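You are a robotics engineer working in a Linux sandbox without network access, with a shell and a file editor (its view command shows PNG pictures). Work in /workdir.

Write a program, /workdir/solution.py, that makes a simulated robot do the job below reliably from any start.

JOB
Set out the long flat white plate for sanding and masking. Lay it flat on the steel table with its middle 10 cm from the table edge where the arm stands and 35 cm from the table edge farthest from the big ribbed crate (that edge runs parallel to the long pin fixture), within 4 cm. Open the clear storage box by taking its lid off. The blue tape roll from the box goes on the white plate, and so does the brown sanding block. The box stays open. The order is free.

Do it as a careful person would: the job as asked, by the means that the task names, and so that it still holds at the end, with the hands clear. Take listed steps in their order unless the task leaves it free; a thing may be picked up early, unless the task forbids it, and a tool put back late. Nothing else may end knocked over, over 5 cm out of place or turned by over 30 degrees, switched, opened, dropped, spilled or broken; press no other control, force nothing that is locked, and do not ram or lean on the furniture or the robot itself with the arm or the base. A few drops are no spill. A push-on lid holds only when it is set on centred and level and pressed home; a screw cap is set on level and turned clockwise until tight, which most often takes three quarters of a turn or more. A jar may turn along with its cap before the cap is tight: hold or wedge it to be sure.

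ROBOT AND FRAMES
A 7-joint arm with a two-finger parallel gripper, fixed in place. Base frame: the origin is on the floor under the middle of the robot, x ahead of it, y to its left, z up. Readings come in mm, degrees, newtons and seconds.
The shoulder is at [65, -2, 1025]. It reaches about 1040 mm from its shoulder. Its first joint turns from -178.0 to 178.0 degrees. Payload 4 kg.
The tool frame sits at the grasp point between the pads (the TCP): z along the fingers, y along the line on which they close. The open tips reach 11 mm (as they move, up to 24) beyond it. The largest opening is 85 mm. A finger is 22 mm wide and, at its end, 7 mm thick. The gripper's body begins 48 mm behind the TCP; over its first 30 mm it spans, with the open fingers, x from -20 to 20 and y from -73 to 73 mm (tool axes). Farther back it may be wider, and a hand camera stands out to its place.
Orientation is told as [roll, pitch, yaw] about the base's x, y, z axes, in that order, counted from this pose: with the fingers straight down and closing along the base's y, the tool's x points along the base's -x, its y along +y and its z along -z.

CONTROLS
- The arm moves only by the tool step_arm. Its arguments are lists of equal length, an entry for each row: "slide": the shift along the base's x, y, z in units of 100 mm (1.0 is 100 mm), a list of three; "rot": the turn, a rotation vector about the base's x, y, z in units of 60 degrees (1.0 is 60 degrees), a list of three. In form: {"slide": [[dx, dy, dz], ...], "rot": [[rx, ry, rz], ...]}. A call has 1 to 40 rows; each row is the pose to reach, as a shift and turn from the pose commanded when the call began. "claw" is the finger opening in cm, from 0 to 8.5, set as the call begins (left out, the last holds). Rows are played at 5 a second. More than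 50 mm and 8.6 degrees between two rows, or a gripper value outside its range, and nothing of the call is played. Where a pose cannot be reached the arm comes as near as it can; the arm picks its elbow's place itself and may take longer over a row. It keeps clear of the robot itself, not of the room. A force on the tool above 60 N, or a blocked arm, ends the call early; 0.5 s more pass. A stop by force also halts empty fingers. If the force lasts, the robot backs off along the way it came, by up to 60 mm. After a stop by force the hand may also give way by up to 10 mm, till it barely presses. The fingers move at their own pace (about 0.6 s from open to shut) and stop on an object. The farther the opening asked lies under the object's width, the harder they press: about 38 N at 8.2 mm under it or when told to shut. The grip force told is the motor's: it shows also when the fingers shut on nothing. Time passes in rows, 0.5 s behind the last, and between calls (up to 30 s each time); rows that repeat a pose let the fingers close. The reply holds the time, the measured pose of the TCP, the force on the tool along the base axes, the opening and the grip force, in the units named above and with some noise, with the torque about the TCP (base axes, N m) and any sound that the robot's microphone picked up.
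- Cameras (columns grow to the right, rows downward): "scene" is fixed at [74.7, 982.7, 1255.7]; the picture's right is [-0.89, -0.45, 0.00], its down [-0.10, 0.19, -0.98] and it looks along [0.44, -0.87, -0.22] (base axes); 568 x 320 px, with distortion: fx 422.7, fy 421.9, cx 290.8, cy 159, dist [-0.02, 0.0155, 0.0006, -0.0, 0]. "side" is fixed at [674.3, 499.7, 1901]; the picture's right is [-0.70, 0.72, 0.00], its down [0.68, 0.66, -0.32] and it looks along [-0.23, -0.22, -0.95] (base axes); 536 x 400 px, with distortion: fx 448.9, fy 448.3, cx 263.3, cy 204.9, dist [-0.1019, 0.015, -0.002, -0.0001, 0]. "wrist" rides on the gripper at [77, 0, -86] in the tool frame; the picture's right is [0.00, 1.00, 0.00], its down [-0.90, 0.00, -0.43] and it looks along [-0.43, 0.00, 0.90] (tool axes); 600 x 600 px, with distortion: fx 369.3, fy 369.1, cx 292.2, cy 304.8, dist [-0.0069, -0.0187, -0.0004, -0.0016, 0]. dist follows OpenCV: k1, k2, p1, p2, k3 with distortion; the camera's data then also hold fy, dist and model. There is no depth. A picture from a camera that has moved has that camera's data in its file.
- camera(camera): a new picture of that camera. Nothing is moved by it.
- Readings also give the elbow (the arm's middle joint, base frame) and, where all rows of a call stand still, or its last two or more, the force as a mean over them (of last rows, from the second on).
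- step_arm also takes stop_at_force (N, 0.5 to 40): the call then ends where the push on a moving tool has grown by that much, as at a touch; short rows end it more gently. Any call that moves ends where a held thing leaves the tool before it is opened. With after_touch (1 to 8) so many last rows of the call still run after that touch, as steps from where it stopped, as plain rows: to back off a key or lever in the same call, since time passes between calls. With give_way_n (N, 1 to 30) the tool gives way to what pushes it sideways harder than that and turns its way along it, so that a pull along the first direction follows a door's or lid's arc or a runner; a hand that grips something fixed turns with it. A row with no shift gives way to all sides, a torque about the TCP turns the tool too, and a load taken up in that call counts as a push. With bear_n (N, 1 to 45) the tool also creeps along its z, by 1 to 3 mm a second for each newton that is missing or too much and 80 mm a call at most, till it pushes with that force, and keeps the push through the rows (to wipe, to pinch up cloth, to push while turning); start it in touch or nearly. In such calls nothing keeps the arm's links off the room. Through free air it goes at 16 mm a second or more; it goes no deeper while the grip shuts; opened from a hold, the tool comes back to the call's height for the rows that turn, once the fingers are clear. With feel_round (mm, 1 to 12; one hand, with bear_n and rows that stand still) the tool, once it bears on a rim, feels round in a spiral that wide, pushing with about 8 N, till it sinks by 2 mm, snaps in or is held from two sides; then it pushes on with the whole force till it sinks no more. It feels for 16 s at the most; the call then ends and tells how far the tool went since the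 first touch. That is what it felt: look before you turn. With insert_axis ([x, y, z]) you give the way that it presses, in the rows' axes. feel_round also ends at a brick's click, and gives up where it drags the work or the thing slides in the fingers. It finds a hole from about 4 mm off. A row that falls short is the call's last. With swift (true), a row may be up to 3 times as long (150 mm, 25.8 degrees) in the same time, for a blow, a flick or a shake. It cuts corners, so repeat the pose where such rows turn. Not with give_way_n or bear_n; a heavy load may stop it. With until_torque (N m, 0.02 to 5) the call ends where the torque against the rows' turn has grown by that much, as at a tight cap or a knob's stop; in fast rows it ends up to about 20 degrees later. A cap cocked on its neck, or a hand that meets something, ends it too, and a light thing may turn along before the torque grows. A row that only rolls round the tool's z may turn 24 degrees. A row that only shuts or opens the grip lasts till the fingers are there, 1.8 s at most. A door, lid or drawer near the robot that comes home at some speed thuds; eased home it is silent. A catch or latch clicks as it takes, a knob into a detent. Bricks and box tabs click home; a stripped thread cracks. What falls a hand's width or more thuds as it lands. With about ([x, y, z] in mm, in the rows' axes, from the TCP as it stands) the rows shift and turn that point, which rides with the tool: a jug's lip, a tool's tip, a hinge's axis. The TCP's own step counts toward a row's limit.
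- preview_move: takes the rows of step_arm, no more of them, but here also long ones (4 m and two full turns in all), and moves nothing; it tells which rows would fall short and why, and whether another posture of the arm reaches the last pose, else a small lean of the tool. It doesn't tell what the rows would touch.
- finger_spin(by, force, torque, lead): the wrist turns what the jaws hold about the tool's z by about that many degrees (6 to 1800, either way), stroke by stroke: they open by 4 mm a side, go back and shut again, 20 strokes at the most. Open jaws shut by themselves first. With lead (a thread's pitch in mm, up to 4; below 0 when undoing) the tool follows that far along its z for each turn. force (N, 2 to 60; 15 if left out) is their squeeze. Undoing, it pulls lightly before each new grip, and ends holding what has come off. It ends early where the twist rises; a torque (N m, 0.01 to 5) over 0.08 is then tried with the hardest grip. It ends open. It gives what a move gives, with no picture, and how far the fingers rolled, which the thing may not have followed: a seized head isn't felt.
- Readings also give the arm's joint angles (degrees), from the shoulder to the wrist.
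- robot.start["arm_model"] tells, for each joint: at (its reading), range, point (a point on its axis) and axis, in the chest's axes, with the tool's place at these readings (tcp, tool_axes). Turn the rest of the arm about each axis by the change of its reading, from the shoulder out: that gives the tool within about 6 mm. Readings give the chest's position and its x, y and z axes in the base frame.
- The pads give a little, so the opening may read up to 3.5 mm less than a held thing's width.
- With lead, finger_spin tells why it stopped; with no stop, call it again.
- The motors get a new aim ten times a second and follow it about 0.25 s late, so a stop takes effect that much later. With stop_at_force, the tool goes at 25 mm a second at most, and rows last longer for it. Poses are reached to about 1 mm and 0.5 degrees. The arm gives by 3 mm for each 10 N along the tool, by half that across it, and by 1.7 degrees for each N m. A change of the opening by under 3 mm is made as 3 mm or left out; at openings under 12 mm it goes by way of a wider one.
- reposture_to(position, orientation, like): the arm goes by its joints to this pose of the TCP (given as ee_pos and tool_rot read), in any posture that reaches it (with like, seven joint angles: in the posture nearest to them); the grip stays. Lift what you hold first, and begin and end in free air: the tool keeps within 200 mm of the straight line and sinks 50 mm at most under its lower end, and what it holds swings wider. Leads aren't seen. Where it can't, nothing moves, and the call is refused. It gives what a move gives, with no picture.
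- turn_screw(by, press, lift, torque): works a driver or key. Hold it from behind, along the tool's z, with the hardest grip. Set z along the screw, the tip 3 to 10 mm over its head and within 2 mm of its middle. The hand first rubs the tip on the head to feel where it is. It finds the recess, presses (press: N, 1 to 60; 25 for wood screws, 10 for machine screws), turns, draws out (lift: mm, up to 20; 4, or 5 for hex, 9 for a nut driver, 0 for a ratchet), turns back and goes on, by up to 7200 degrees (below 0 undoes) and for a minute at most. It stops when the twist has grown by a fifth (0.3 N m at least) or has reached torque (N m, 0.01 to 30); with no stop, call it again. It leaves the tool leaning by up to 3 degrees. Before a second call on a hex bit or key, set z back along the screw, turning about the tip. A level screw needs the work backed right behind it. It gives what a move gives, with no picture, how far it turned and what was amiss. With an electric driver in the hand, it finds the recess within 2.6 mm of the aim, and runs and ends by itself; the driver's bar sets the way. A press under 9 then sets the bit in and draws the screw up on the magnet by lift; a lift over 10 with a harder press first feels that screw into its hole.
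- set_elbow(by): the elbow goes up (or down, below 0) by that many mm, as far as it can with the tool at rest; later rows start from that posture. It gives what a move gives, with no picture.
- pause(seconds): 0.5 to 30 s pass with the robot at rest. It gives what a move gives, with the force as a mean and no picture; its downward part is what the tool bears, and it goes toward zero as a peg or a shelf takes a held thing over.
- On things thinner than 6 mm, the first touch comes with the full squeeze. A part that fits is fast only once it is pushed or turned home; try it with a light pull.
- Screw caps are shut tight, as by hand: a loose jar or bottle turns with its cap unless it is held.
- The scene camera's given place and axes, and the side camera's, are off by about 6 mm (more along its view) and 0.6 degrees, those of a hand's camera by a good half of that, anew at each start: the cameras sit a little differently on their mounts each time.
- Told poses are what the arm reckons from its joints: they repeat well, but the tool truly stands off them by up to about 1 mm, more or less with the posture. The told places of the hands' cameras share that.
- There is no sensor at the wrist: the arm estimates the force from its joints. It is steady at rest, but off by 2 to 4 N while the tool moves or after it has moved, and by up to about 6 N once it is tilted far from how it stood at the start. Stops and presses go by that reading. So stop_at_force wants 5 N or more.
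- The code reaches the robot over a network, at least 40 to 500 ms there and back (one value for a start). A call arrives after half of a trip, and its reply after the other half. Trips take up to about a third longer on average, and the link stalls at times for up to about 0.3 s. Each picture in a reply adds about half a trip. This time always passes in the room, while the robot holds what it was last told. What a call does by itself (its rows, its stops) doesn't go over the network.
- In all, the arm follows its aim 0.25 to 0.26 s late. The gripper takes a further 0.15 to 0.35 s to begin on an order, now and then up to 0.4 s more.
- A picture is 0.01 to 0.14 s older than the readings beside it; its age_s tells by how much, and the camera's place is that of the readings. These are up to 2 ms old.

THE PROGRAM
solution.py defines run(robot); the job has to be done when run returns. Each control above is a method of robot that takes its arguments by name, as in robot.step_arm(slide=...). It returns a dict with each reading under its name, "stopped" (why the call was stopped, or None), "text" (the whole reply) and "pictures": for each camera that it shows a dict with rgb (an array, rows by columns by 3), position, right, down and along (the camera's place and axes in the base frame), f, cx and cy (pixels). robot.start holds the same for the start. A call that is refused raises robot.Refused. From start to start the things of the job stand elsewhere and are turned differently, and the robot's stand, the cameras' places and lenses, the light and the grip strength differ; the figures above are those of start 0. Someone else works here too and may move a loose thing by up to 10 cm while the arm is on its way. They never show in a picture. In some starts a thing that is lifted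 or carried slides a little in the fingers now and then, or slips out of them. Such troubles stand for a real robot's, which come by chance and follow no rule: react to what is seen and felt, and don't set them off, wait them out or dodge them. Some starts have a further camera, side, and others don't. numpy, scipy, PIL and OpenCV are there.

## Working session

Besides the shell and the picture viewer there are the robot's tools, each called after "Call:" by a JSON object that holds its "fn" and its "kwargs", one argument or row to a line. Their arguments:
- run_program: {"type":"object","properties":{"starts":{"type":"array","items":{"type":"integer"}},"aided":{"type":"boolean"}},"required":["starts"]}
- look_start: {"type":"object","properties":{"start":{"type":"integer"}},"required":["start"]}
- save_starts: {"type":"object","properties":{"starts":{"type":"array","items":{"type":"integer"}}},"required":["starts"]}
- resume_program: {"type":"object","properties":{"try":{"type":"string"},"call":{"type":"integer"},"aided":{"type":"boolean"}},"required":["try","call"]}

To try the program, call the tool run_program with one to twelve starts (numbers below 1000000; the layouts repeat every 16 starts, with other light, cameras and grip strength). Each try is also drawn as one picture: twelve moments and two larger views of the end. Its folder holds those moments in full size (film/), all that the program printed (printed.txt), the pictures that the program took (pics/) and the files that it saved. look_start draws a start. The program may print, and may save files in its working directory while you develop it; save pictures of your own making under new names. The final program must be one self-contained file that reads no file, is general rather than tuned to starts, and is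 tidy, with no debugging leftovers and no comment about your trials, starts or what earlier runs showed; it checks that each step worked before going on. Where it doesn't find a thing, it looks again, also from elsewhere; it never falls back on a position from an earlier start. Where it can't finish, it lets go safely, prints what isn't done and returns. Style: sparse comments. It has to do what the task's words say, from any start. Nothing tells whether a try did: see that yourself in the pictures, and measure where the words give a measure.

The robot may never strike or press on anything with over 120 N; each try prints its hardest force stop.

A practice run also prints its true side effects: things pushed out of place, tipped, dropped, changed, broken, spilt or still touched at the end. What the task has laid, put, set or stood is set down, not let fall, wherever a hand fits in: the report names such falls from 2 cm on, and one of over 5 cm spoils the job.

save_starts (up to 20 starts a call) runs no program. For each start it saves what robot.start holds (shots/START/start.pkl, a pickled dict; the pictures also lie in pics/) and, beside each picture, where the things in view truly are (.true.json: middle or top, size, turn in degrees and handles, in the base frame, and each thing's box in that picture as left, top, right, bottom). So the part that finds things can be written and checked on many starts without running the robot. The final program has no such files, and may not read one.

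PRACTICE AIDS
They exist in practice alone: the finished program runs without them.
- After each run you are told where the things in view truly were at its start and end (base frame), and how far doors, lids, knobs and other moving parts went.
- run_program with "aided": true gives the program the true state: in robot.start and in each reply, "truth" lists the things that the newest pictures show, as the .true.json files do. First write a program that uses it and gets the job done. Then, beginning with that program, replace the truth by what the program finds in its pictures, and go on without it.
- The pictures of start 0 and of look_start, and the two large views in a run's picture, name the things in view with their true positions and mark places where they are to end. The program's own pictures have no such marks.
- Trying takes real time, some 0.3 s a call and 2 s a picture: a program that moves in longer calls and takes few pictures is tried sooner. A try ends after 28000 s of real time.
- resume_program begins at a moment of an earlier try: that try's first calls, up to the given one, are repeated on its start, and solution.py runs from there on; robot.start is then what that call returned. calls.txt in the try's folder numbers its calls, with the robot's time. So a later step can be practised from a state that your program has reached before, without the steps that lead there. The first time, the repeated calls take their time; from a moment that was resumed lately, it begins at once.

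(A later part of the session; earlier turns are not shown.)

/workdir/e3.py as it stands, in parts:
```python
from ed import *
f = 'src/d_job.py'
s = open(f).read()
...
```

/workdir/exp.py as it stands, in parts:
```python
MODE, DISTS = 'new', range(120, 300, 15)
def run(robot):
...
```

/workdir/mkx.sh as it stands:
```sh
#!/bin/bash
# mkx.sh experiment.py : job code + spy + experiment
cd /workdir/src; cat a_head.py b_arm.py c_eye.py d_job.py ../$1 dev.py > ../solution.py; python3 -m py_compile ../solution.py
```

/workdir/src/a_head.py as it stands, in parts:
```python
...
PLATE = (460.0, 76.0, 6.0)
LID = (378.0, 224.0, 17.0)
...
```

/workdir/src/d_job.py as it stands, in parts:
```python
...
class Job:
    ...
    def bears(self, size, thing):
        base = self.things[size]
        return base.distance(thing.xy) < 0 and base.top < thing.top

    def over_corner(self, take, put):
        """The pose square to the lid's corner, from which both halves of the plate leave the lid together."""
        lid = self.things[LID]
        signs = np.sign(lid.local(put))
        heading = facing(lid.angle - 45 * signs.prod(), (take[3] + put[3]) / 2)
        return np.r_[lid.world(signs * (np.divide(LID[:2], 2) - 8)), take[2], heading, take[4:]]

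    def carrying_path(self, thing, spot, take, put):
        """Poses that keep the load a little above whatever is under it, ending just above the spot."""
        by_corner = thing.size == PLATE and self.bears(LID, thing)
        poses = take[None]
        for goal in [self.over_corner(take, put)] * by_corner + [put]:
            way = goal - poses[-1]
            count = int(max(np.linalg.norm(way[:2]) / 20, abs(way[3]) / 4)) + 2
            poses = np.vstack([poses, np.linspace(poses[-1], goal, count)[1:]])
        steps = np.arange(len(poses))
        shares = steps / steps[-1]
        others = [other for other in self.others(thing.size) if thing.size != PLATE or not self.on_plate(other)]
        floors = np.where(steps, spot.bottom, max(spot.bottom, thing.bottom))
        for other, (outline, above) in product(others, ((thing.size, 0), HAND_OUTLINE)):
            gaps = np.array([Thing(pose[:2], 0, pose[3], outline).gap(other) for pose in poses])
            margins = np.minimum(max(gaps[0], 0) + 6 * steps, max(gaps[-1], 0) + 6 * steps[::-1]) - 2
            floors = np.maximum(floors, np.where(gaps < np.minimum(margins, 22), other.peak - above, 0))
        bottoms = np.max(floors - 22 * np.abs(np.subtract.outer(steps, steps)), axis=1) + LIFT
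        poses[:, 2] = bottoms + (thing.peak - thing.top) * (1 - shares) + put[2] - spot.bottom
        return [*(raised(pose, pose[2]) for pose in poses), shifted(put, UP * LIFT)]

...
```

```bash
cd /workdir && cat src/dev.py && cat src/c_eye.py | sed -n 1,359p
```

```text
import json as _json, sys as _sys, traceback as _tb, time as _time
_LOG = []
_SEEN = {}
_DROP = None
_TN = {PLATE: 'flat white plate', LID: 'storage box lid', BOX: 'clear storage box', TAPE: 'tape roll', BLOCK: 'sanding block', DISH: 'steel parts dish'}
def _job():
    f = _sys._getframe(2)
    while f:
        if isinstance(f.f_locals.get('self'), Job): return f.f_locals['self'], '%s:%d' % (f.f_code.co_name, f.f_lineno)
        f = f.f_back
    return None, ''
class _Spy:
    def __init__(s, robot):
        s.r = robot; s.start = robot.start; s.Refused = robot.Refused; s.n = 0; s.f = open('trace.txt', 'w'); s.true = {}; s.note(robot.start); s.last = robot.start
        s.rng = np.random.default_rng(int(np.asarray(robot.start['pictures']['wrist']['rgb']).sum()) if robot.start.get('pictures') else 0)
        s.drops = {size: [size, s.rng.uniform(lo, hi)] for size, lo, hi in _DROP or []}
        if _DROP: print('drops', {NAMES[k]: round(v[1]) for k, v in s.drops.items()}, file=s.f)
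    def note(s, r):
        for t in r.get('truth', []):
            s.true[t['name']] = t
            if 'yaw' in t and 'centre' in t and t['name'] not in ('sealed pack of bushes', 'hard rubber pad'):
                key = (tuple(t['centre']), t['yaw'], t['tilt'])
                old = _SEEN.get(t['name'])
                if old is None or np.abs(np.subtract(old[0], key[0])).max() > 1.5 or abs(wrap(old[1] - key[1])) > 1.5 or abs(old[2] - key[2]) > 1.5:
                    _SEEN[t['name']] = key; print('      TRUE', t['name'], *key, file=s.f)
    def __getattr__(s, name):
        def call(**kw):
            job, w = _job()
            try:
                cut = None; s.drop = job and job.held and s.drops.get(job.held.size)
                if s.drop and name == 'step_arm' and job.held and job.held.size == s.drop[0] and 'claw' not in kw and s.last['grip_width'] < 80 and not (s.drop[0] == LID and len(kw['slide']) == 30 and s.last['grip_width'] > 22):
                    way = np.cumsum(np.linalg.norm(np.diff(np.vstack([[0, 0, 0], kw['slide']]), axis=0), axis=1)) * 100
                    if way[-1] > s.drop[1]: cut = int(np.searchsorted(way, s.drop[1])) + 1
                    s.drop[1] -= way[-1]
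                if cut:
                    del s.drops[s.drop[0]]
                    cut = max(1, cut - 2)
                    s.r.step_arm(**dict(kw, slide=kw['slide'][:cut], rot=kw['rot'][:cut]))
                    still = dict(slide=[[0, 0, 0]] * 4, rot=[[0, 0, 0]] * 4)
                    rest = list(range(cut, min(cut + 4, len(kw['slide'])))) or [cut - 1]
                    R = lambda v: Rotation.from_rotvec(np.multiply(v, 60), degrees=True)
                    s.r.step_arm(claw=min(8.5, s.last['grip_width'] / 10 + 1.2), slide=[np.subtract(kw['slide'][i], kw['slide'][cut - 1]).tolist() for i in rest],
                                 rot=[((R(kw['rot'][i]) * R(kw['rot'][cut - 1]).inv()).as_rotvec(degrees=True) / 60).tolist() for i in rest],
                                 **{k: v for k, v in kw.items() if k == 'stop_at_force'})
                    r = dict(s.r.step_arm(claw=0, **still), stopped='EMULATED the held thing left the tool'); s.n += 2
                else: r = getattr(s.r, name)(**kw)
            except s.Refused as e:
                print('REFUSED', w, name, str(e)[:200], file=s.f); s.f.flush(); raise
            s.n += 1
            if name == 'camera':
                _LOG.append(dict(n=s.n, where=w, truth=r.get('truth'), ee_pos=s.last['ee_pos'], tool_rot=s.last['tool_rot'], w=s.last['grip_width']))
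                _json.dump(_LOG, open('log.json', 'w')); print(s.n, w, 'camera', len(_LOG) - 1, file=s.f)
            elif 'ee_pos' in r:
                s.last = r
                extra = [(k, v) for k, v in r.items() if k not in ('stopped', 'text', 'time', 'ee_pos', 'tool_rot', 'force', 'mean force', 'ft_torque', 'grip_width', 'grasp_force', 'joint angles', 'elbow', 'chest position', 'chest axes', 'truth', 'pictures', 'stopped in row', "joints allow a turn about the tool's z of", 'arm_model')]
                print(s.n, w, name[:5], len(kw.get('slide', [])), 't', r['time'], r['ee_pos'], [round(v) for v in r['tool_rot']], 'F', r['force'], 'w', r['grip_width'], 'q', [round(v) for v in r['joint angles']], ('TOUCH' if 'as much as' in (r['stopped'] or '') else (r['stopped'] or '')[:90]), str([e for e in extra if 'stopped' not in e[0]] or '')[:200], file=s.f)
            s.note(r)
            s.f.flush()
            return r
        return call
_find = find
def find(size, views, near=None, searches=2):
    t0 = _time.time(); f = _find(size, views, near, searches); t = _SPY.true.get(_TN.get(size))
    text = 'None'
    if f:
        text = '%.0f,%.0f,%.0f a%.0f s%.0f b%.0f q%.2f' % (*f.centre, f.angle, f.slope, f.bank, merit(f, views))
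        if t:
            e = f.centre - f.frame[:, 2] * size[2] / 2 - t['centre']
            text += ' err %.0f,%.0f,%.0f tilt %.0f' % (*e, f.tilt - t['tilt']) + (' BAD' if np.abs(e).max() > 10 else '')
    print('      FIND', NAMES[size], len(views), text, '%.1fs' % (_time.time() - t0), file=_SPY.f); _SPY.f.flush()
    return f
_run = run
def run(robot):
    global _SPY
    _SPY = _Spy(robot)
    try: _run(_SPY)
    except Exception:
        print('CRASH', _tb.format_exc().strip().split('\n')[-1], [(f.name, f.lineno) for f in _tb.extract_tb(_sys.exc_info()[2])][2:])
        _SPY.camera(camera='wrist')
_survey = Job.survey
def _dev_survey(self):
    r = _survey(self)
    t = _SPY.true.get('clear storage box')
    if t and np.linalg.norm(self.things[BOX].xy - t['centre'][:2]) > 20:
        self.note(Thing(np.array(t['centre'][:2], float), 1026.0, t['yaw'] + 90, BOX)); self.lid_grip = LidGrip(36, 1)
        print('dev: box from truth')
    return r
Job.survey = _dev_survey
CAMERA_AXES = np.array([[0, 1, 0], [-0.9028, 0, -0.43], [-0.43, 0, 0.9028]])  # right, down, along
# Edges of the open right pad in the tool frame: start, end, and the way from dark to light.
PAD_EDGES = (((11, 44.3, -25), (11, 44.3, 3), (0, 1, 0)),
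             ((11, 49.5, -25), (11, 49.5, -4), (0, -1, 0)),
             ((11, 45.0, -26.5), (11, 48.8, -26.5), (0, 0, 1)),
             ((-11, 42.5, -24), (-11, 42.5, 3), (-1, 0, 0)),
             ((-6, 42.5, 11), (6, 42.5, 11), (0, 0, 1)))
CELL = 4.0
AREA = np.array([[120.0, -360.0], [1120.0, 1200.0]])


def sample(image, pixels):
    return map_coordinates(image, [pixels[..., 1], pixels[..., 0]], order=1, mode='constant')


def blurred(image, sigma):
    return cv2.GaussianBlur(image, (0, 0), sigma)


def edge_field(image):
    """Edge strength from 0 to 1, as a complex number whose phase is twice the gradient's direction."""
    across, down = (cv2.Sobel(image, cv2.CV_32F, *order, scale=1 / 8) for order in ((1, 0), (0, 1)))
    power = (across ** 2 + down ** 2).mean(axis=2) + 9
    return np.dstack([(across ** 2 - down ** 2).mean(axis=2) / power, 2 * (across * down).mean(axis=2) / power])


def as_complex(field):
    return np.ascontiguousarray(field, np.float32).view(np.complex64)[..., 0]


class View:
    """An undistorted picture of the hand camera, with the camera's place corrected by how it sits on its mount."""

    def __init__(self, picture, opening):
        self.lens = np.array([[picture['f'], 0, picture['cx']], [0, picture.get('fy', picture['f']), picture['cy']],
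                              [0, 0, 1]])
        rgb = np.asarray(picture['rgb'], np.float32)
        self.shape = rgb.shape[:2]
        maps = cv2.initUndistortRectifyMap(self.lens, np.array(picture.get('dist', [0.0] * 5), float), None, self.lens,
                                           self.shape[::-1], cv2.CV_32FC1)
        self.rgb = blurred(cv2.remap(rgb, *maps, cv2.INTER_LINEAR, borderMode=cv2.BORDER_REPLICATE), 0.7)
        told = np.array([picture[name] for name in ('right', 'down', 'along')], float)
        self.tool = told.T @ CAMERA_AXES
        self.tcp = np.array(picture['position']) - self.tool @ CAMERA_PLACE
        logs = np.log(blurred(self.rgb, 1.5) + 12)
        self.colours = np.dstack([-np.diff(logs), logs.mean(axis=2)])  # red to green, green to blue, brightness
        self.opening = opening
        self.fields = {}

    def mount(self, error):
        self.origin = self.tcp + self.tool @ (CAMERA_PLACE + error[:3])
        self.axes = CAMERA_AXES @ Rotation.from_rotvec(error[3:], degrees=True).as_matrix().T @ self.tool.T

    def project(self, points):
        image = (np.asarray(points) - self.origin) @ (self.lens @ self.axes).T
        return image[..., :2] / np.maximum(image[..., 2:], 1)

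    def project_tool(self, points):
        return self.project(self.tcp + np.asarray(points) @ self.tool.T)

    def mask_hand(self):
        self.free = np.zeros(self.shape, np.float32)
        self.free[3:-3, 3:-3] = 1
        half, tip = self.opening / 2, tip_length(self.opening)
        parts = [[(x, side * y, z) for x in (-width, width) for y, z in corners] for side in (-1, 1)
                 for width, corners in ((12, [(half - 1, tip + 1), (half + 11, tip + 1), (half + 17, tip - 10),
                                              (half + 17, tip - 40), (half - 1, tip - 40)]),
                                        (15, [(half + 8, tip - 38), (half + 30, tip - 38), (80, -45), (80, -70),
                                              (half - 5, -70)]))]
        for part in parts + [list(product((-22, 22), (-40, 40), (-54, -70)))]:
            self.mask(self.project_tool(part))

    def hide(self, thing):
        """Leave out of account what a thing covers."""
        corners = np.array(list(product((-0.5, 0.5), (-0.5, 0.5), [0]))) * np.add(thing.size, 8)
        self.mask(self.project(thing.centre + corners @ thing.frame.T))

    def mask(self, pixels):
        cv2.fillConvexPoly(self.free, cv2.convexHull(pixels.clip(-2e3, 2e3).astype(np.int32)), 0)
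        self.fields = {}

    def field(self, sigma):
        if sigma not in self.fields:
            field = edge_field(self.rgb) * self.free[..., None]
            self.fields[sigma] = as_complex(blurred(field, sigma) * np.hypot(1, sigma / 1.5))
        return self.fields[sigma]

    def support(self, points, tangents, sigma):
        """How well the picture's edges follow a model at each point, and whether the point is in view."""
        pixels = self.project(points)
        way = (self.project(points + tangents) - pixels) @ [1, 1j]
        return -(sample(self.field(sigma), pixels) * np.conj(way) / (way + 1e-9)).real, sample(self.free, pixels)

    def tinted(self, tint):
        if tint not in self.fields:
            ratio = (self.colours[..., :2] - self.neutral) @ [1, 1j] / complex(*tint)
            bright = self.colours[..., 2] > np.median(self.colours[:350, :, 2]) - 0.7
            self.fields[tint] = ((ratio.real > 0.7) & (np.abs(np.angle(ratio)) < 0.3) & bright) * self.free
        return self.fields[tint]

    def ground(self, pixel, z):
        ray = np.linalg.solve(self.lens @ self.axes, np.r_[pixel, 1])
        return (self.origin + ray * (z - self.origin[2]) / ray[2])[:2]

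    def flatten(self, image, z, corner, cell, shape):
        """The picture laid onto a level plane: columns follow x and rows follow y."""
        plane = np.array([[cell, 0, corner[0]], [0, cell, corner[1]], [0, 0, z]]) - np.outer(self.origin, [0, 0, 1])
        return cv2.warpPerspective(image, self.lens @ self.axes @ plane, tuple(map(int, shape)),
                                   flags=cv2.INTER_LINEAR | cv2.WARP_INVERSE_MAP)


def mount_error(views):
    """How the camera sits on its mount (shift and turn), from where the open pads appear."""
    shares = np.linspace(0, 1, 8)[:, None]
    points, tangents, lighter = (np.vstack([part, part * [1, -1, 1]]) for part in np.concatenate(
        [np.broadcast_arrays(start + shares * (np.subtract(end, start)), np.subtract(end, start) / 20, way)
         for start, end, way in PAD_EDGES], axis=1))
    grey = np.log(np.median([view.rgb.mean(axis=2) for view in views], axis=0) + 15)
    view = views[0]

    def cost(error, image, reach):
        view.mount(error * [1, 1, 1, 0.2, 0.2, 0.2])
        pixels = view.project_tool(points)
        normal = (view.project_tool(points + tangents) - pixels) @ [[0, 1], [-1, 0]]
        normal *= np.sign(((view.project_tool(points + lighter) - pixels) * normal).sum(axis=1, keepdims=True))
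        normal *= reach / np.linalg.norm(normal, axis=1, keepdims=True)
        step = sample(image, pixels + normal) - sample(image, pixels - normal)
        return -np.tanh(2 * step).mean() + 2e-4 * error[:3] @ error[:3] + 2e-3 * error[3:] @ error[3:]

    soft = blurred(grey, 2.0)
    error = min((np.r_[shift, 0, 0, 0] for shift in product(np.arange(-7.5, 8, 1.5), repeat=3)),
                key=lambda guess: cost(guess, soft, 3))
    for image, reach in ((soft, 3), (grey, 1)):
        error = minimize(cost, error, (image, reach), method='BFGS', options=dict(eps=0.05, maxiter=30)).x
    return error * [1, 1, 1, 0.2, 0.2, 0.2]


class Eye:
    def __init__(self, arm):
        self.arm = arm
        self.error = self.neutral = None

    def look(self, *poses):
        """A view from each pose, or from where the hand is. The first views serve to calibrate the camera."""
        views = []
            if pose is not None:
                self.arm.travel(pose)
            views.append(View(self.arm.picture(), self.arm.opening))
        if self.error is None:
            self.error = mount_error(views)
            self.neutral = np.median([view.colours[:300, :, :2] for view in views], axis=(0, 1, 2))
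        for view in views:
            view.mount(self.error)
            view.mask_hand()
            view.neutral = self.neutral
        return views


def ring(radius, count, centre=(0, 0, 0)):
    """Points of a circle, each followed by its tangent."""
    spokes = np.c_[direction(np.arange(count) * 360 / count).T, np.zeros(count)]
    return np.c_[centre + radius * spokes, np.cross(UP, spokes)]


def rectangle(size, spacing, corner=4.0, z=0.0):
    rows = []
    for axis, side in product((0, 1), (-1, 1)):
        for place in np.linspace(-1, 1, int(size[axis] / spacing)) * (size[axis] / 2 - corner):
            row = np.zeros(6)
            row[[axis, 1 - axis, 2, 3 + axis]] = place, side * size[1 - axis] / 2, z, 1
            rows.append(row)
    return np.array(rows)


def grid(length, width, spacing):
    steps = (np.linspace(-size / 2, size / 2, int(size / spacing) + 1) for size in (length, width))
    return np.array(list(product(*steps, [0])))


PLATE_HOLES = [ring(radius, 8, (side * x, side * y, 0)) for side in (-1, 1)
               for x, y, radius in ((185, 0, 5), (62, 0, 5), (25, 0, 3.4), (0, 25, 3.4))]
EDGES = {
    PLATE: np.vstack([rectangle((459, 74.6), 10), *PLATE_HOLES]),
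    LID: np.vstack([rectangle((368, 219), 14, 25), rectangle((351, 202), 14, 20)]),
    BOX: np.vstack([rectangle((357, 211), 14, 22), rectangle((349, 203), 14, 20, -19)]),
    DISH: np.vstack([ring(74.5, 48, (0, 0, -3)), ring(63.5, 24, (0, 0, -30))]),
    TAPE: np.vstack([ring(38, 40), ring(24.3, 28)]),
    BLOCK: rectangle((110, 61.5), 4, 3, -2.5),
    TABLE: np.array([(0, -y, 0, 0, 1, 0) for y in range(8, 800, 12)] +
                    [(x, 0, 0, 1, 0, 0) for x in range(8, 450, 8)], float),
}
FACES = {TAPE: ring(31.5, 24)[:, :3], BLOCK: grid(96, 48, 16), LID: grid(330, 180, 8)}
TINTS = {TAPE: (-0.38, -0.41), BLOCK: (0.25, 0.36)}
# The merit from which a find counts, and that from which no better one is looked for.
MERITS = {PLATE: (0.52, 0.66), LID: (0.6, 0.82), BOX: (0.5, 0.7), DISH: (0.45, 0.6), TAPE: (0.5, 0.85),
          BLOCK: (0.55, 0.85), TABLE: (0.55, 0.75)}


def support(thing, views, sigma):
    """The sum of the edge support over a thing's edge points in all views, and how many of them are in view."""
    frame, model = thing.frame, EDGES[thing.size]
    points, tangents = thing.centre + model[:, :3] @ frame.T, model[:, 3:] @ frame.T
    return np.sum([view.support(points, tangents, sigma) for view in views], axis=(0, 2))


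def face_values(thing, view, image):
    """An image's values at the points of a thing's top that are in view."""
    pixels = view.project(thing.centre + FACES[thing.size] @ thing.frame.T)
    return sample(image, pixels)[sample(view.free, pixels) > 0.99]


def merit(thing, views):
    """How well the pictures show a thing at its place, from 0 to about 1."""
    total, count = support(thing, views, 1.0)
    value = total / max(count, 0.35 * len(EDGES[thing.size]))
    if thing.size in TINTS:
        tinted = np.concatenate([face_values(thing, view, view.tinted(TINTS[thing.size])) for view in views])
        return value * tinted.sum() / max(len(tinted), 0.4 * len(FACES[thing.size]))
    if thing.size == LID:  # nothing looks dark through it
        shades = [face_values(thing, view, view.colours[..., 2]) for view in views]
        dark = sum(np.sum(shade < np.median(shade) - 0.3) for shade in shades if len(shade))
        return value * max(0.3, 1 - 5 * dark / max(1, sum(map(len, shades))))
    return value


def fit(thing, views, free, sigmas=(5.0, 2.5, 1.0)):
    """Move a thing onto the edges. The free values are x, y, angle, height, slope and bank, in that order."""
    lever = np.degrees(2 / np.array(thing.size[:2]))

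    def moved(change):
        x, y, turn, rise, slope, bank = np.r_[change, np.zeros(6 - free)]
        return replace(thing, xy=thing.xy + (x, y), angle=thing.angle + turn * lever[0], top=thing.top + 2 * rise,
                       slope=thing.slope + 2 * slope * lever[0], bank=thing.bank + 2 * bank * lever[1])

    def cost(change, sigma):
        return -support(moved(change), views, sigma)[0] / len(EDGES[thing.size]) + 1e-5 * change @ change

    change = np.zeros(free)
    for sigma in sigmas:
        simplex = change + np.vstack([np.zeros(free), np.eye(free) * sigma])
        change = minimize(cost, change, (sigma,), method='Nelder-Mead',
                          options=dict(initial_simplex=simplex, xatol=0.1 * sigma, fatol=1.0)).x
    return moved(change)


def refined(start, views):
    """The best fit from a start: level, unless a tilt matches the pictures clearly better."""
    if start.size in (TABLE, BOX, DISH):
        return fit(start, views, 3)
    flat = fit(start.level, views, 4)
    tipped = fit(fit(start, views, 6) if start.tilt else flat, views, 6, (2.5, 1.0))
    return tipped if merit(tipped, views) > merit(flat, views) + 0.05 else flat


class Search:
    """Tries a thing at every place of an area, on the pictures' edges as laid onto level planes."""

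    def __init__(self, views, area, size):
        self.views, self.corner, self.model = views, area[0], EDGES[size]
        self.margin = int(np.linalg.norm(self.model[:, :3], axis=1).max() / CELL) + 2
        self.cells = ((area[1] - area[0]) / CELL).astype(int)
        self.layers = {}

    def layer(self, z):
        if z not in self.layers:
            shape = self.cells + 2 * self.margin
            where = z, self.corner - CELL * (self.margin + 0.25), CELL / 2, 2 * shape
            total, count = 0, 0
            for view in self.views:
                free = cv2.erode(view.flatten(view.free, *where), np.ones((3, 3)))
                total = total + edge_field(view.flatten(view.rgb, *where)) * free[..., None]
                count = count + free
            mean = cv2.resize(total / np.maximum(count, 1)[..., None], tuple(shape), interpolation=cv2.INTER_AREA)
            self.layers[z] = cv2.split(blurred(mean, 0.8).astype(np.float32))
        return self.layers[z]

    def place(self, thing):
        """The best place for a thing at its given height and attitude, with its score."""
        frame = thing.frame
        points, ways = self.model[:, :3] @ frame.T, (self.model[:, 3:] @ frame.T)[:, :2] @ [1, 1j]
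        heights = LID_TOP + 12 * np.round((thing.top + points[:, 2] - LID_TOP) / 12)
        cells = np.round(points[:, :2] / CELL).astype(int) + self.margin
        total = np.zeros(self.cells[::-1], np.float32)
        for (x, y), z, weights in zip(cells, heights, direction(2 * np.angle(ways, deg=True)).T):
            for plane, weight in zip(self.layer(z), weights):
                cv2.scaleAdd(plane[y:y + self.cells[1], x:x + self.cells[0]], -weight, total, total)
        row, column = np.unravel_index(total.argmax(), total.shape)
        return total[row, column], replace(thing, xy=self.corner + CELL * np.array([column, row]))

    def best(self, guesses, count):
        return distinct([thing for _, thing in sorted(map(self.place, guesses), key=lambda hit: -hit[0])], count)


def distinct(things, count):
    kept = []
    for thing in things:
        if len(kept) < count and all(np.linalg.norm(thing.centre - other.centre) > 11 or
                                     abs(wrap(thing.angle - other.angle, 180)) > 7 or
                                     abs(thing.tilt - other.tilt) > 12 for other in kept):
            kept.append(thing)
    return kept


def patches(view, tint):
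    """The middles of the largest patches of a tint."""
    mask = cv2.morphologyEx(view.tinted(tint).astype(np.uint8), cv2.MORPH_OPEN, np.ones((3, 3)))
    _, _, stats, middles = cv2.connectedComponentsWithStats(cv2.morphologyEx(mask, cv2.MORPH_CLOSE, np.ones((7, 7))))
    areas = stats[1:, cv2.CC_STAT_AREA]
    return [middles[index + 1] for index in np.argsort(-areas)[:3] if areas[index] > 250]


def tinted_starts(size, views):
    """Rounds of starts for the tape or the block, on the patches of its tint: first level, then tilted."""
    for tilts in ([(0, 0)], [(20, 0), (-20, 0), (0, 25), (0, -25), (45, 0), (-45, 0), (70, 0), (-70, 0)]):
        angles = range(0, 180, 10) if size == BLOCK or len(tilts) > 1 else [0]
        starts = []
        for view in views:
            for pixel in patches(view, TINTS[size]):
                middles = [Thing(view.ground(pixel, z), z, angle, size, *tilt) for angle in angles
                           for z in TABLE_Z + np.arange(12, 150, 12) for tilt in tilts]
                guesses = [middle.moved(middle.frame[:, 2] * size[2] / 2) for middle in middles]
                starts += distinct(sorted(guesses, key=lambda guess: -support(guess, views, 4.0)[0]), 3)
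        yield distinct(sorted(starts, key=lambda start: -merit(fit(start, views, 4, (4.0,)), views)), 5)


def outline_starts(size, views, near):
    """Rounds of starts for the large things, from a search for their edges: first level, then leaning."""
    search = Search(views, np.array([near.xy - 300, near.xy + 300]) if near else AREA, size)
    origin = np.zeros(2)
    tops = [TABLE_Z + size[2]] + {PLATE: [LID_TOP + PLATE[2]], LID: [LID_TOP]}.get(size, [])
    angles = {TABLE: np.arange(-12, 12.1, 1.5), DISH: [0]}.get(size, range(0, 180, 3))
    yield search.best([Thing(origin, top, angle, size) for top in tops for angle in angles], 4)
    if size == PLATE:
        leaning = [Thing(origin, rest, angle, size, slope) for rest in (TABLE_Z, TABLE_Z + 40)
                   for angle in range(0, 360, 4) for slope in (6, 14, 22, 31)]
    elif size == LID and near:
        leaning = [Thing(origin, TABLE_Z, angle, size, slope, bank) for angle in range(0, 180, 4)
                   for slope in range(-27, 28, 9) for bank in range(-36, 37, 12) if 12 < np.hypot(slope, bank) < 42]
    else:
        return
    yield search.best([replace(thing, top=thing.peak + size[2]) for thing in leaning], 6)


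def find(size, views, near=None, searches=2):
    """Where the pictures show a thing, or None. It is tried near a given place before any search."""
    enough, certain = MERITS[size]
    rounds = tinted_starts(size, views) if size in TINTS else outline_starts(size, views, near)
    best, highest = None, enough
    for starts in chain([[near]] if near else [], islice(rounds, searches)):
        for thing in (refined(start, views) for start in starts):
            value = merit(thing, views)
            if value > highest and thing.bottom > TABLE_Z - 15:
                best, highest = thing, value
        if highest > certain:
            break
    return best
```

```bash
cd /workdir && cat ed.py && python3 - <<'E'
p='src/d_job.py'
s=open(p).read()
old="""        by_corner = thing.size == PLATE and self.bears(LID, thing)
        poses = take[None]
        for goal in [self.over_corner(take, put)] * by_corner + [put]:
"""
new="""        poses = take[None]
        for goal in (self.over_corner(take, put), put) if thing.size == PLATE and self.bears(LID, thing) else (put,):
"""
assert old in s
open(p,'w').write(s.replace(old,new))
E
./mkx.sh exp.py && awk 'length>120' src/[abcd]_*.py
```

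```text
import sys
def sub(f,*pairs):
    p='/workdir/src/'+f;s=open(p).read()
    for a,b in zip(pairs[::2],pairs[1::2]):
        assert s.count(a)==1,(f,s.count(a),a)
        s=s.replace(a,b)
    open(p,'w').write(s)
def between(f,a,b,new):
    p='/workdir/src/'+f;s=open(p).read()
    assert s.count(a)==1,(f,s.count(a),a)
    i=s.index(a);j=s.index(b,i+1) if b else len(s)
    open(p,'w').write(s[:i]+new+s[j:])
```

Call:
{"fn": "run_program", "kwargs": {
  "starts": [329,327],
  "aided": true
}}

```text
start 329: the program ran to its end; ended at 974 s after 655 calls; force stops 0; side effects: white plate was dropped, not set down; picture: runs/052_start329/film.png
truly, at the start (base frame, mm): flat white plate middle [620.0, 255.0, 1038.0], turned 180.0 degrees; bare table strip top [370.0, 345.0, 900.0], turned 180.0 degrees; clear storage box middle [642.0, 260.0, 963.0], turned -174.0 degrees; tape roll middle [651.0, 368.0, 990.0], turned 180.0 degrees; sanding block middle [360.0, 275.0, 933.0], turned 180.0 degrees; steel parts dish middle [360.0, 275.0, 921.0], turned 180.0 degrees
truly, at the end (base frame, mm): flat white plate middle [540.0, 510.0, 923.0], turned -125.0 degrees; bare table strip top [370.0, 345.0, 900.0], turned 180.0 degrees; clear storage box middle [643.0, 260.0, 963.0], turned -174.0 degrees; tape roll middle [652.0, 368.0, 990.0], turned 180.0 degrees; sanding block middle [360.0, 278.0, 939.0], turned 174.0 degrees; steel parts dish middle [360.0, 277.0, 924.0], turned 178.0 degrees; storage box lid middle [642.0, 260.0, 1026.0], turned -174.0 degrees
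120 hand 535 406 1071 43 plate 570 343 1038 25 tilt 0 
   trouble stopped in row 1: the held thing left th
135 hand 525 422 1071 49 plate 556 365 1038 31 tilt 0 
   trouble stopped in row 1: the held thing left th
150 hand 523 414 1071 46 plate 601 284 1038 8 tilt 0 
   trouble stopped in row 1: the held thing left th
165 hand 507 443 1072 54 plate 550 379 1038 36 tilt 0 
180 hand 486 463 1071 59 plate 538 398 1038 41 tilt 0 
   trouble stopped in row 6: the held thing left th
195 hand 470 478 1056 62 plate 436 472 930 55 tilt 173 
210 hand 470 479 1056 62 plate 525 418 1038 48 tilt 180 
225 hand 452 497 1042 66 plate 435 488 928 51 tilt 7 
240 hand 452 496 1041 66 plate 449 489 928 52 tilt 173 
255 hand 432 514 1033 70 plate 455 488 928 66 tilt 174 
270 hand 433 515 1034 70 plate 497 451 929 55 tilt 6 
   trouble the hand met something on its way
   trouble the hand cannot get at the plate
   trouble the hand cannot get at the plate
lost

start 327: the program ran to its end; ended at 1079 s after 595 calls; force stops 0; side effects: white plate was dropped, not set down; flat white plate was let fall 13 cm into its place; picture: runs/052_start327/film.png
truly, at the start (base frame, mm): flat white plate middle [567.0, 180.0, 1038.0], turned 180.0 degrees; bare table strip top [370.0, 345.0, 900.0], turned 180.0 degrees; clear storage box middle [589.0, 185.0, 963.0], turned -174.0 degrees; tape roll middle [598.0, 293.0, 990.0], turned 180.0 degrees; sanding block middle [307.0, 200.0, 933.0], turned 180.0 degrees; storage box lid middle [589.0, 185.0, 1026.0], turned -174.0 degrees; label roll middle [623.0, 104.0, 960.0], turned -174.0 degrees; steel parts dish middle [307.0, 200.0, 921.0], turned 180.0 degrees; sealed pack of bushes middle [589.0, 185.0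, 947.0], turned -174.0 degrees
truly, at the end (base frame, mm): flat white plate middle [424.0, 439.0, 926.0], turned -115.0 degrees; bare table strip top [370.0, 345.0, 900.0], turned 180.0 degrees; clear storage box middle [589.0, 185.0, 963.0], turned -174.0 degrees; tape roll middle [598.0, 293.0, 990.0], turned 180.0 degrees; sanding block middle [307.0, 200.0, 934.0], turned -179.0 degrees; storage box lid middle [589.0, 185.0, 1026.0], turned -174.0 degrees; steel parts dish middle [307.0, 200.0, 921.0], turned 180.0 degrees; sealed pack of bushes middle [578.0, 292.0, 941.0], turned -174.0 degrees
120 hand 483 326 1070 42 plate 511 278 1038 29 tilt 0 
135 hand 472 345 1070 48 plate 498 295 1038 34 tilt 0 
150 hand 461 368 1070 53 plate 489 313 1038 40 tilt 0 
165 hand 461 367 1070 53 plate 492 311 1038 38 tilt 0 
180 hand 448 394 1070 57 plate 476 334 1038 46 tilt 0 
195 hand 434 420 1070 61 plate 481 331 1038 44 tilt 0 
210 hand 433 419 1070 61 plate 469 347 1038 49 tilt 0 
225 hand 424 438 1055 65 plate 400 398 929 55 tilt 173 
240 hand 414 458 1041 68 plate 392 422 928 66 tilt 6 
255 hand 413 460 1041 68 plate 441 395 928 56 tilt 174 
270 hand 413 461 1040 68 plate 430 407 927 59 tilt 6 
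   trouble the hand met something on its way
285 hand 400 485 1033 72 plate 424 439 926 65 tilt 6
```

```bash
cd /workdir && sed -i "s/^MODE, DISTS = 'new'/MODE, DISTS = 'old'/" exp.py && ./mkx.sh exp.py
```

```text
(no output)
```

Call:
{"fn": "run_program", "kwargs": {
  "starts": [329,327],
  "aided": true
}}

```text
start 329: the program ran to its end; ended at 937 s after 574 calls; force stops 0; side effects: white plate on the floor; white plate was dropped, not set down; picture: runs/053_start329/film.png
truly, at the start (base frame, mm): flat white plate middle [620.0, 255.0, 1038.0], turned 180.0 degrees; bare table strip top [370.0, 345.0, 900.0], turned 180.0 degrees; clear storage box middle [642.0, 260.0, 963.0], turned -174.0 degrees; tape roll middle [651.0, 368.0, 990.0], turned 180.0 degrees; sanding block middle [360.0, 275.0, 933.0], turned 180.0 degrees; steel parts dish middle [360.0, 275.0, 921.0], turned 180.0 degrees
truly, at the end (base frame, mm): flat white plate middle [31.0, 676.0, 3.0], turned -150.0 degrees; bare table strip top [370.0, 345.0, 900.0], turned 180.0 degrees; clear storage box middle [642.0, 260.0, 963.0], turned -174.0 degrees; tape roll middle [652.0, 368.0, 990.0], turned 180.0 degrees; sanding block middle [361.0, 278.0, 933.0], turned -173.0 degrees; storage box lid middle [642.0, 260.0, 1026.0], turned -174.0 degrees; label roll middle [676.0, 179.0, 961.0], turned -174.0 degrees
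120 hand 505 396 1072 37 plate 564 323 1038 18 tilt 0 
135 hand 489 417 1071 42 plate 567 317 1038 16 tilt 0 
150 hand 490 417 1072 42 plate 533 364 1038 28 tilt 0 
165 hand 474 437 1071 48 plate 557 332 1038 21 tilt 0 
180 hand 474 438 1071 47 plate 531 366 1038 29 tilt 0 
195 hand 459 457 1065 52 plate 312 453 903 12 tilt 0 
210 hand 446 472 1046 56 plate 440 429 933 63 tilt 7 
225 hand 447 472 1047 56 plate 336 466 903 11 tilt 0 
240 hand 432 489 1030 61 plate 468 445 930 45 tilt 7 
255 hand 432 489 1030 61 plate 441 479 929 50 tilt 172 
270 hand 420 505 1008 64 plate 460 452 930 54 tilt 7 
   trouble stopped in row 8: the held thing left th
   trouble the hand cannot get at the plate
   trouble the hand cannot get at the plate
   trouble the hand cannot get at the plate
lost

start 327: the program ran to its end; ended at 959 s after 547 calls; force stops 0; side effects: dish was pushed out of place; white plate was dropped, not set down; flat white plate was let fall 14 cm into its place; picture: runs/053_start327/film.png
truly, at the start (base frame, mm): flat white plate middle [567.0, 180.0, 1038.0], turned 180.0 degrees; bare table strip top [370.0, 345.0, 900.0], turned 180.0 degrees; clear storage box middle [589.0, 185.0, 963.0], turned -174.0 degrees; tape roll middle [598.0, 293.0, 990.0], turned 180.0 degrees; sanding block middle [307.0, 200.0, 933.0], turned 180.0 degrees; storage box lid middle [589.0, 185.0, 1026.0], turned -174.0 degrees; label roll middle [623.0, 104.0, 960.0], turned -174.0 degrees; steel parts dish middle [307.0, 200.0, 921.0], turned 180.0 degrees; sealed pack of bushes middle [589.0, 185.0, 947.0], turned -174.0 degrees
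truly, at the end (base frame, mm): flat white plate middle [418.0, 456.0, 918.0], turned -127.0 degrees; bare table strip top [370.0, 345.0, 900.0], turned 180.0 degrees; clear storage box middle [589.0, 185.0, 963.0], turned -174.0 degrees; tape roll middle [598.0, 293.0, 990.0], turned 180.0 degrees; sanding block middle [313.0, 215.0, 948.0], turned -177.0 degrees; steel parts dish middle [313.0, 209.0, 936.0], turned -171.0 degrees; storage box lid middle [589.0, 185.0, 1026.0], turned -174.0 degrees; sealed pack of bushes middle [578.0, 292.0, 941.0], turned -174.0 degrees
120 hand 475 352 1070 36 plate 509 285 1038 22 tilt 0 
135 hand 477 353 1070 36 plate 516 279 1038 21 tilt 0 
150 hand 462 379 1070 42 plate 500 307 1038 29 tilt 0 
165 hand 463 377 1070 41 plate 506 294 1038 23 tilt 0 
180 hand 449 401 1070 47 plate 487 328 1038 33 tilt 0 
195 hand 449 403 1070 48 plate 486 330 1038 33 tilt 0 
210 hand 436 427 1070 53 plate 483 337 1038 34 tilt 0 
225 hand 426 444 1048 56 plate 387 448 925 48 tilt 170 
240 hand 426 443 1050 56 plate 399 435 903 35 tilt 0 
255 hand 415 465 1036 61 plate 374 471 903 39 tilt 180 
270 hand 414 466 1036 61 plate 415 424 926 41 tilt 7 
285 hand 406 483 1015 64 plate 418 456 918 53 tilt 4
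```

View /workdir/runs/052_start329/film.png

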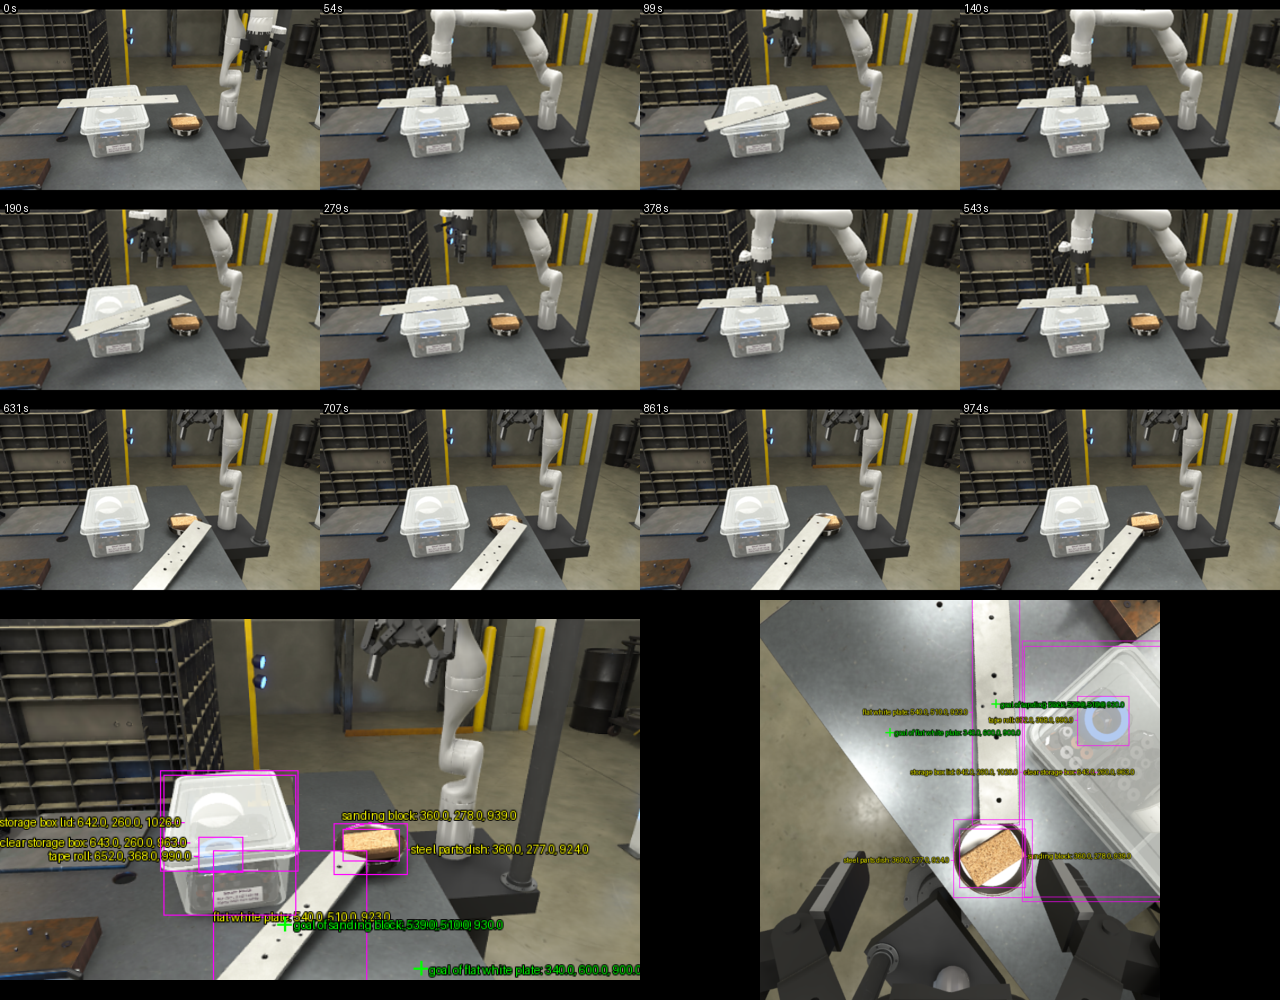

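```bash
cd /workdir && tail -n 75 runs/052_start329/trace.txt | cut -c1-190
```

```text
595 seek:804 step_ 3 t 863.6 [393.1, 458.6, 1262.2] [0, 22, -126] F [-1.4, -0.7, 1.7] w 84.7 q [57, 23, 7, 40, -3, 94, 2]  
596 seek:804 pause 0 t 864.7 [393.3, 458.6, 1262.2] [0, 22, -126] F [-1.3, -0.6, 1.5] w 84.7 q [57, 23, 7, 40, -3, 94, 2]  
597 seek:804 camera 109
      FIND plate 1 498,453,931 a55 s-6 b2 q0.95 err 1,2,-1 tilt 1 1.8s
598 seek:810 step_ 7 t 869.4 [514.1, 363.2, 1214.4] [0, 18, -142] F [-1.5, -0.5, 0.4] w 84.7 q [43, 27, 10, 43, -6, 93, 2]  
599 seek:810 pause 0 t 870.5 [514.2, 363.1, 1214.6] [0, 18, -142] F [-1.4, -0.5, 0.4] w 84.7 q [43, 27, 10, 43, -6, 93, 2]  
600 seek:810 camera 110
601 seek:810 step_ 6 t 872.6 [406.8, 467.2, 1214.9] [0, 18, -127] F [-1.0, -1.9, 0.1] w 84.7 q [57, 27, 8, 43, -4, 92, 2]  
602 seek:810 pause 0 t 873.7 [406.7, 467.3, 1214.7] [0, 18, -126] F [-1.1, -1.1, -1.1] w 84.7 q [57, 27, 8, 43, -4, 92, 2]  
603 seek:810 camera 111
      FIND plate 3 498,453,930 a55 s-6 b0 q0.94 err 1,2,-2 tilt 0 0.6s
604 push:1114 step_ 1 t 876.0 [406.7, 467.3, 1214.8] [0, 18, -126] F [-1.1, -1.1, -1.1] w 84.7 q [57, 27, 8, 43, -4, 92, 2]  
605 push:1115 step_ 3 t 878.0 [406.7, 467.3, 1214.7] [0, 18, -126] F [-1.2, -1.1, -1.1] w 0.0 q [57, 27, 8, 43, -4, 92, 2]  
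606 push:1116 step_ 9 t 880.4 [351.8, 240.3, 1100.3] [0, 0, -140] F [0.2, 0.6, 0.7] w 0.0 q [48, 9, 11, 87, -2, 84, 2]  
607 push:1116 step_ 13 t 886.0 [351.5, 240.8, 973.8] [0, 0, -140] F [-0.9, -0.8, 3.5] w 0.0 q [49, 14, 12, 105, -3, 61, 4]  
608 push:1118 step_ 20 t 890.6 [406.0, 320.8, 972.6] [0, 0, -140] F [-1.5, -1.2, -0.9] w 0.0 q [50, 26, 11, 87, -5, 68, 1]  
      TRUE flat white plate (536.0, 506.0, 924.0) -125.0 5
      TRUE sanding block (361.0, 276.0, 935.0) -178.0 7
      TRUE steel parts dish (361.0, 276.0, 922.0) -179.0 2
609 push:1121 step_ 2 t 891.6 [400.3, 312.5, 1013.1] [0, 0, -140] F [-0.5, 0.0, -0.4] w 0.0 q [50, 22, 11, 85, -4, 73, 1]  
610 stand_off:1176 step_ 7 t 893.6 [400.3, 312.2, 1209.0] [0, 0, -140] F [-1.1, -0.5, -1.5] w 0.0 q [49, 23, 13, 47, -6, 110, 1]  
611 stand_off:1177 step_ 3 t 895.5 [400.1, 312.1, 1209.4] [0, 0, -140] F [-0.8, -0.6, -1.1] w 84.7 q [49, 23, 13, 47, -6, 110, 1]  
612 stand_off:1178 repos 0 t 897.2 [413.1, 324.4, 1300.5] [0, 24, -138] F [-1.4, -1.4, 0.1] w 84.7 q [51, 10, 12, 53, -3, 93, 2]  
613 seek:804 step_ 9 t 900.3 [516.8, 494.7, 1154.7] [0, 18, -133] F [-1.3, -1.0, -0.1] w 84.7 q [49, 43, 9, 26, -7, 94, 2]  
614 seek:804 pause 0 t 901.4 [516.8, 494.7, 1154.6] [0, 18, -133] F [-1.3, -1.1, -0.2] w 84.7 q [49, 43, 9, 26, -7, 94, 2]  
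615 seek:804 camera 112
      FIND plate 1 537,508,927 a55 s-5 b1 q0.96 err 1,2,-0 tilt 0 1.3s
616 seek:810 step_ 3 t 904.0 [541.1, 403.4, 1205.9] [0, 22, -140] F [-2.5, -0.9, 0.2] w 84.7 q [43, 31, 10, 39, -7, 89, 3]  
617 seek:810 pause 0 t 905.1 [541.3, 403.4, 1206.6] [0, 22, -140] F [-2.0, -0.3, 0.4] w 84.7 q [43, 31, 10, 39, -7, 89, 3]  
618 seek:810 camera 113
619 seek:810 step_ 6 t 907.8 [434.2, 505.3, 1207.0] [0, 22, -127] F [-0.3, -2.5, 0.9] w 84.7 q [56, 31, 6, 39, -4, 88, 1]  
620 seek:810 pause 0 t 908.9 [434.2, 505.3, 1207.0] [0, 22, -127] F [-0.3, -2.5, 1.0] w 84.7 q [56, 31, 6, 39, -4, 88, 1]  
621 seek:810 camera 114
      FIND plate 3 537,508,926 a55 s-5 b0 q0.95 err 1,2,-1 tilt 0 0.8s
622 push:1114 step_ 1 t 912.3 [434.2, 505.3, 1207.0] [0, 22, -127] F [-0.4, -2.5, 1.0] w 84.7 q [56, 31, 6, 39, -4, 88, 1]  
623 push:1115 step_ 3 t 914.3 [434.4, 505.2, 1207.0] [0, 22, -127] F [-0.8, -1.1, 0.9] w 0.0 q [56, 31, 6, 39, -4, 88, 1]  
624 push:1116 step_ 8 t 917.2 [467.0, 336.0, 1100.0] [0, 32, -140] F [-2.1, -0.3, 0.1] w 0.0 q [48, 8, 9, 97, -2, 43, 2]  
625 push:1116 step_ 15 t 923.8 [470.0, 337.3, 966.6] [0, 33, -141] F [-2.0, -1.5, 2.7] w 0.0 q [43, 17, 5, 114, -7, 17, 7] TOUCH 
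      TRUE flat white plate (540.0, 510.0, 923.0) -125.0 5
      TRUE sanding block (361.0, 278.0, 939.0) 174.0 11
      TRUE steel parts dish (360.0, 277.0, 925.0) 178.0 5
626 <lambda>:1197 step_ 7 t 925.8 [451.8, 321.0, 1002.8] [0, 33, -141] F [-1.1, -1.4, -0.7] w 0.0 q [45, 10, 7, 114, -5, 23, 5]  
627 stand_off:1176 step_ 8 t 928.0 [451.5, 320.0, 1209.8] [0, 33, -141] F [-1.7, -1.7, -0.7] w 0.0 q [45, 3, 7, 82, -1, 62, 1]  
628 stand_off:1177 step_ 3 t 930.1 [451.5, 320.1, 1209.5] [0, 33, -141] F [-1.7, -1.7, -0.7] w 84.7 q [45, 3, 7, 82, -1, 62, 1]  
629 stand_off:1178 repos 0 t 932.5 [431.7, 304.3, 1299.8] [0, 24, -141] F [-0.4, -0.1, -0.9] w 84.7 q [44, 10, 7, 53, -2, 93, 2]  
630 seek:804 step_ 8 t 935.4 [500.6, 468.4, 1152.2] [0, 18, -134] F [-2.6, -1.4, -0.2] w 84.7 q [48, 35, 4, 40, -2, 86, 1]  
631 seek:804 pause 0 t 936.5 [500.7, 468.5, 1151.9] [0, 18, -134] F [-2.7, -1.5, -0.3] w 84.7 q [48, 35, 4, 40, -2, 86, 1]  
632 seek:804 camera 115
      FIND plate 1 541,512,925 a55 s-5 b0 q0.96 err 1,1,-1 tilt -0 0.5s
633 seek:810 step_ 3 t 939.1 [544.6, 408.5, 1204.6] [0, 22, -140] F [-1.5, -1.3, 0.0] w 84.7 q [42, 32, 5, 37, -3, 89, 2]  
634 seek:810 pause 0 t 940.2 [544.6, 408.4, 1205.0] [0, 22, -140] F [-1.4, -1.4, 0.1] w 84.7 q [42, 32, 5, 37, -3, 89, 2]  
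635 seek:810 camera 116
636 seek:810 step_ 6 t 942.9 [437.2, 508.7, 1205.9] [0, 22, -127] F [-1.4, -1.8, 0.1] w 84.7 q [54, 32, 1, 38, -1, 88, 0]  
637 seek:810 pause 0 t 943.9 [437.1, 508.8, 1206.0] [0, 22, -127] F [-1.5, -1.8, 0.1] w 84.7 q [54, 32, 1, 38, -1, 88, 0]  
638 seek:810 camera 117
      FIND plate 3 541,512,925 a55 s-5 b0 q0.94 err 1,2,-1 tilt -0 0.9s
639 <lambda>:1197 step_ 7 t 949.2 [426.9, 494.5, 1247.7] [0, 22, -127] F [-0.2, -0.9, -0.6] w 84.7 q [54, 32, 1, 29, -1, 97, 0]  
640 stand_off:1176 step_ 1 t 950.0 [427.1, 494.6, 1247.3] [0, 22, -127] F [-0.3, -1.1, -0.3] w 84.7 q [54, 32, 1, 28, -1, 97, 0]  
641 stand_off:1177 step_ 3 t 951.2 [427.1, 494.5, 1247.5] [0, 22, -127] F [-0.4, -1.2, -0.4] w 84.7 q [54, 32, 1, 28, -1, 97, 0]  
642 stand_off:1178 repos 0 t 953.0 [346.5, 385.1, 1300.1] [0, 24, -126] F [-0.3, -0.8, 0.4] w 84.7 q [56, 10, 4, 53, -1, 93, 1]  
643 seek:804 step_ 8 t 955.9 [504.0, 474.4, 1151.7] [0, 18, -134] F [-0.1, -1.2, 0.8] w 84.7 q [50, 36, 10, 38, -7, 88, 3]  
644 seek:804 pause 0 t 957.0 [504.0, 474.2, 1150.7] [0, 18, -134] F [-0.3, -1.5, 0.1] w 84.7 q [50, 36, 10, 38, -7, 88, 2]  
645 seek:804 camera 118
      FIND plate 1 541,512,925 a55 s-5 b2 q0.96 err 0,1,-1 tilt 0 0.5s
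646 seek:810 step_ 3 t 959.7 [544.1, 406.9, 1205.0] [0, 22, -140] F [-1.1, 0.9, 0.8] w 84.7 q [44, 31, 11, 39, -7, 88, 3]  
647 seek:810 pause 0 t 960.7 [544.0, 406.9, 1205.1] [0, 22, -140] F [-1.1, 0.9, 0.8] w 84.7 q [44, 31, 11, 39, -7, 88, 3]  
648 seek:810 camera 119
649 seek:810 step_ 6 t 963.5 [437.1, 508.6, 1206.0] [0, 22, -127] F [-1.5, -1.3, 0.6] w 84.7 q [56, 32, 7, 37, -5, 89, 2]  
650 seek:810 pause 0 t 964.6 [437.1, 508.7, 1205.7] [0, 22, -127] F [-1.4, -1.3, 0.6] w 84.7 q [56, 32, 7, 37, -5, 89, 2]  
651 seek:810 camera 120
      FIND plate 3 541,512,926 a55 s-5 b1 q0.94 err 0,2,-0 tilt -0 0.9s
652 <lambda>:1197 step_ 7 t 969.9 [427.8, 495.1, 1247.2] [0, 22, -127] F [-0.5, -1.6, 0.6] w 84.7 q [55, 33, 7, 27, -5, 98, 2]  
653 stand_off:1176 step_ 1 t 970.6 [427.6, 495.0, 1247.4] [0, 22, -127] F [-0.7, -2.0, 0.8] w 84.7 q [55, 33, 7, 27, -5, 98, 2]  
654 stand_off:1177 step_ 3 t 971.8 [427.6, 495.0, 1247.3] [0, 22, -127] F [-0.8, -2.0, 0.8] w 84.7 q [55, 33, 7, 27, -5, 98, 2]  
655 stand_off:1178 repos 0 t 973.7 [345.8, 384.5, 1300.0] [0, 24, -127] F [1.2, -2.2, -0.6] w 84.7 q [57, 10, 6, 53, -2, 93, 1]  
```

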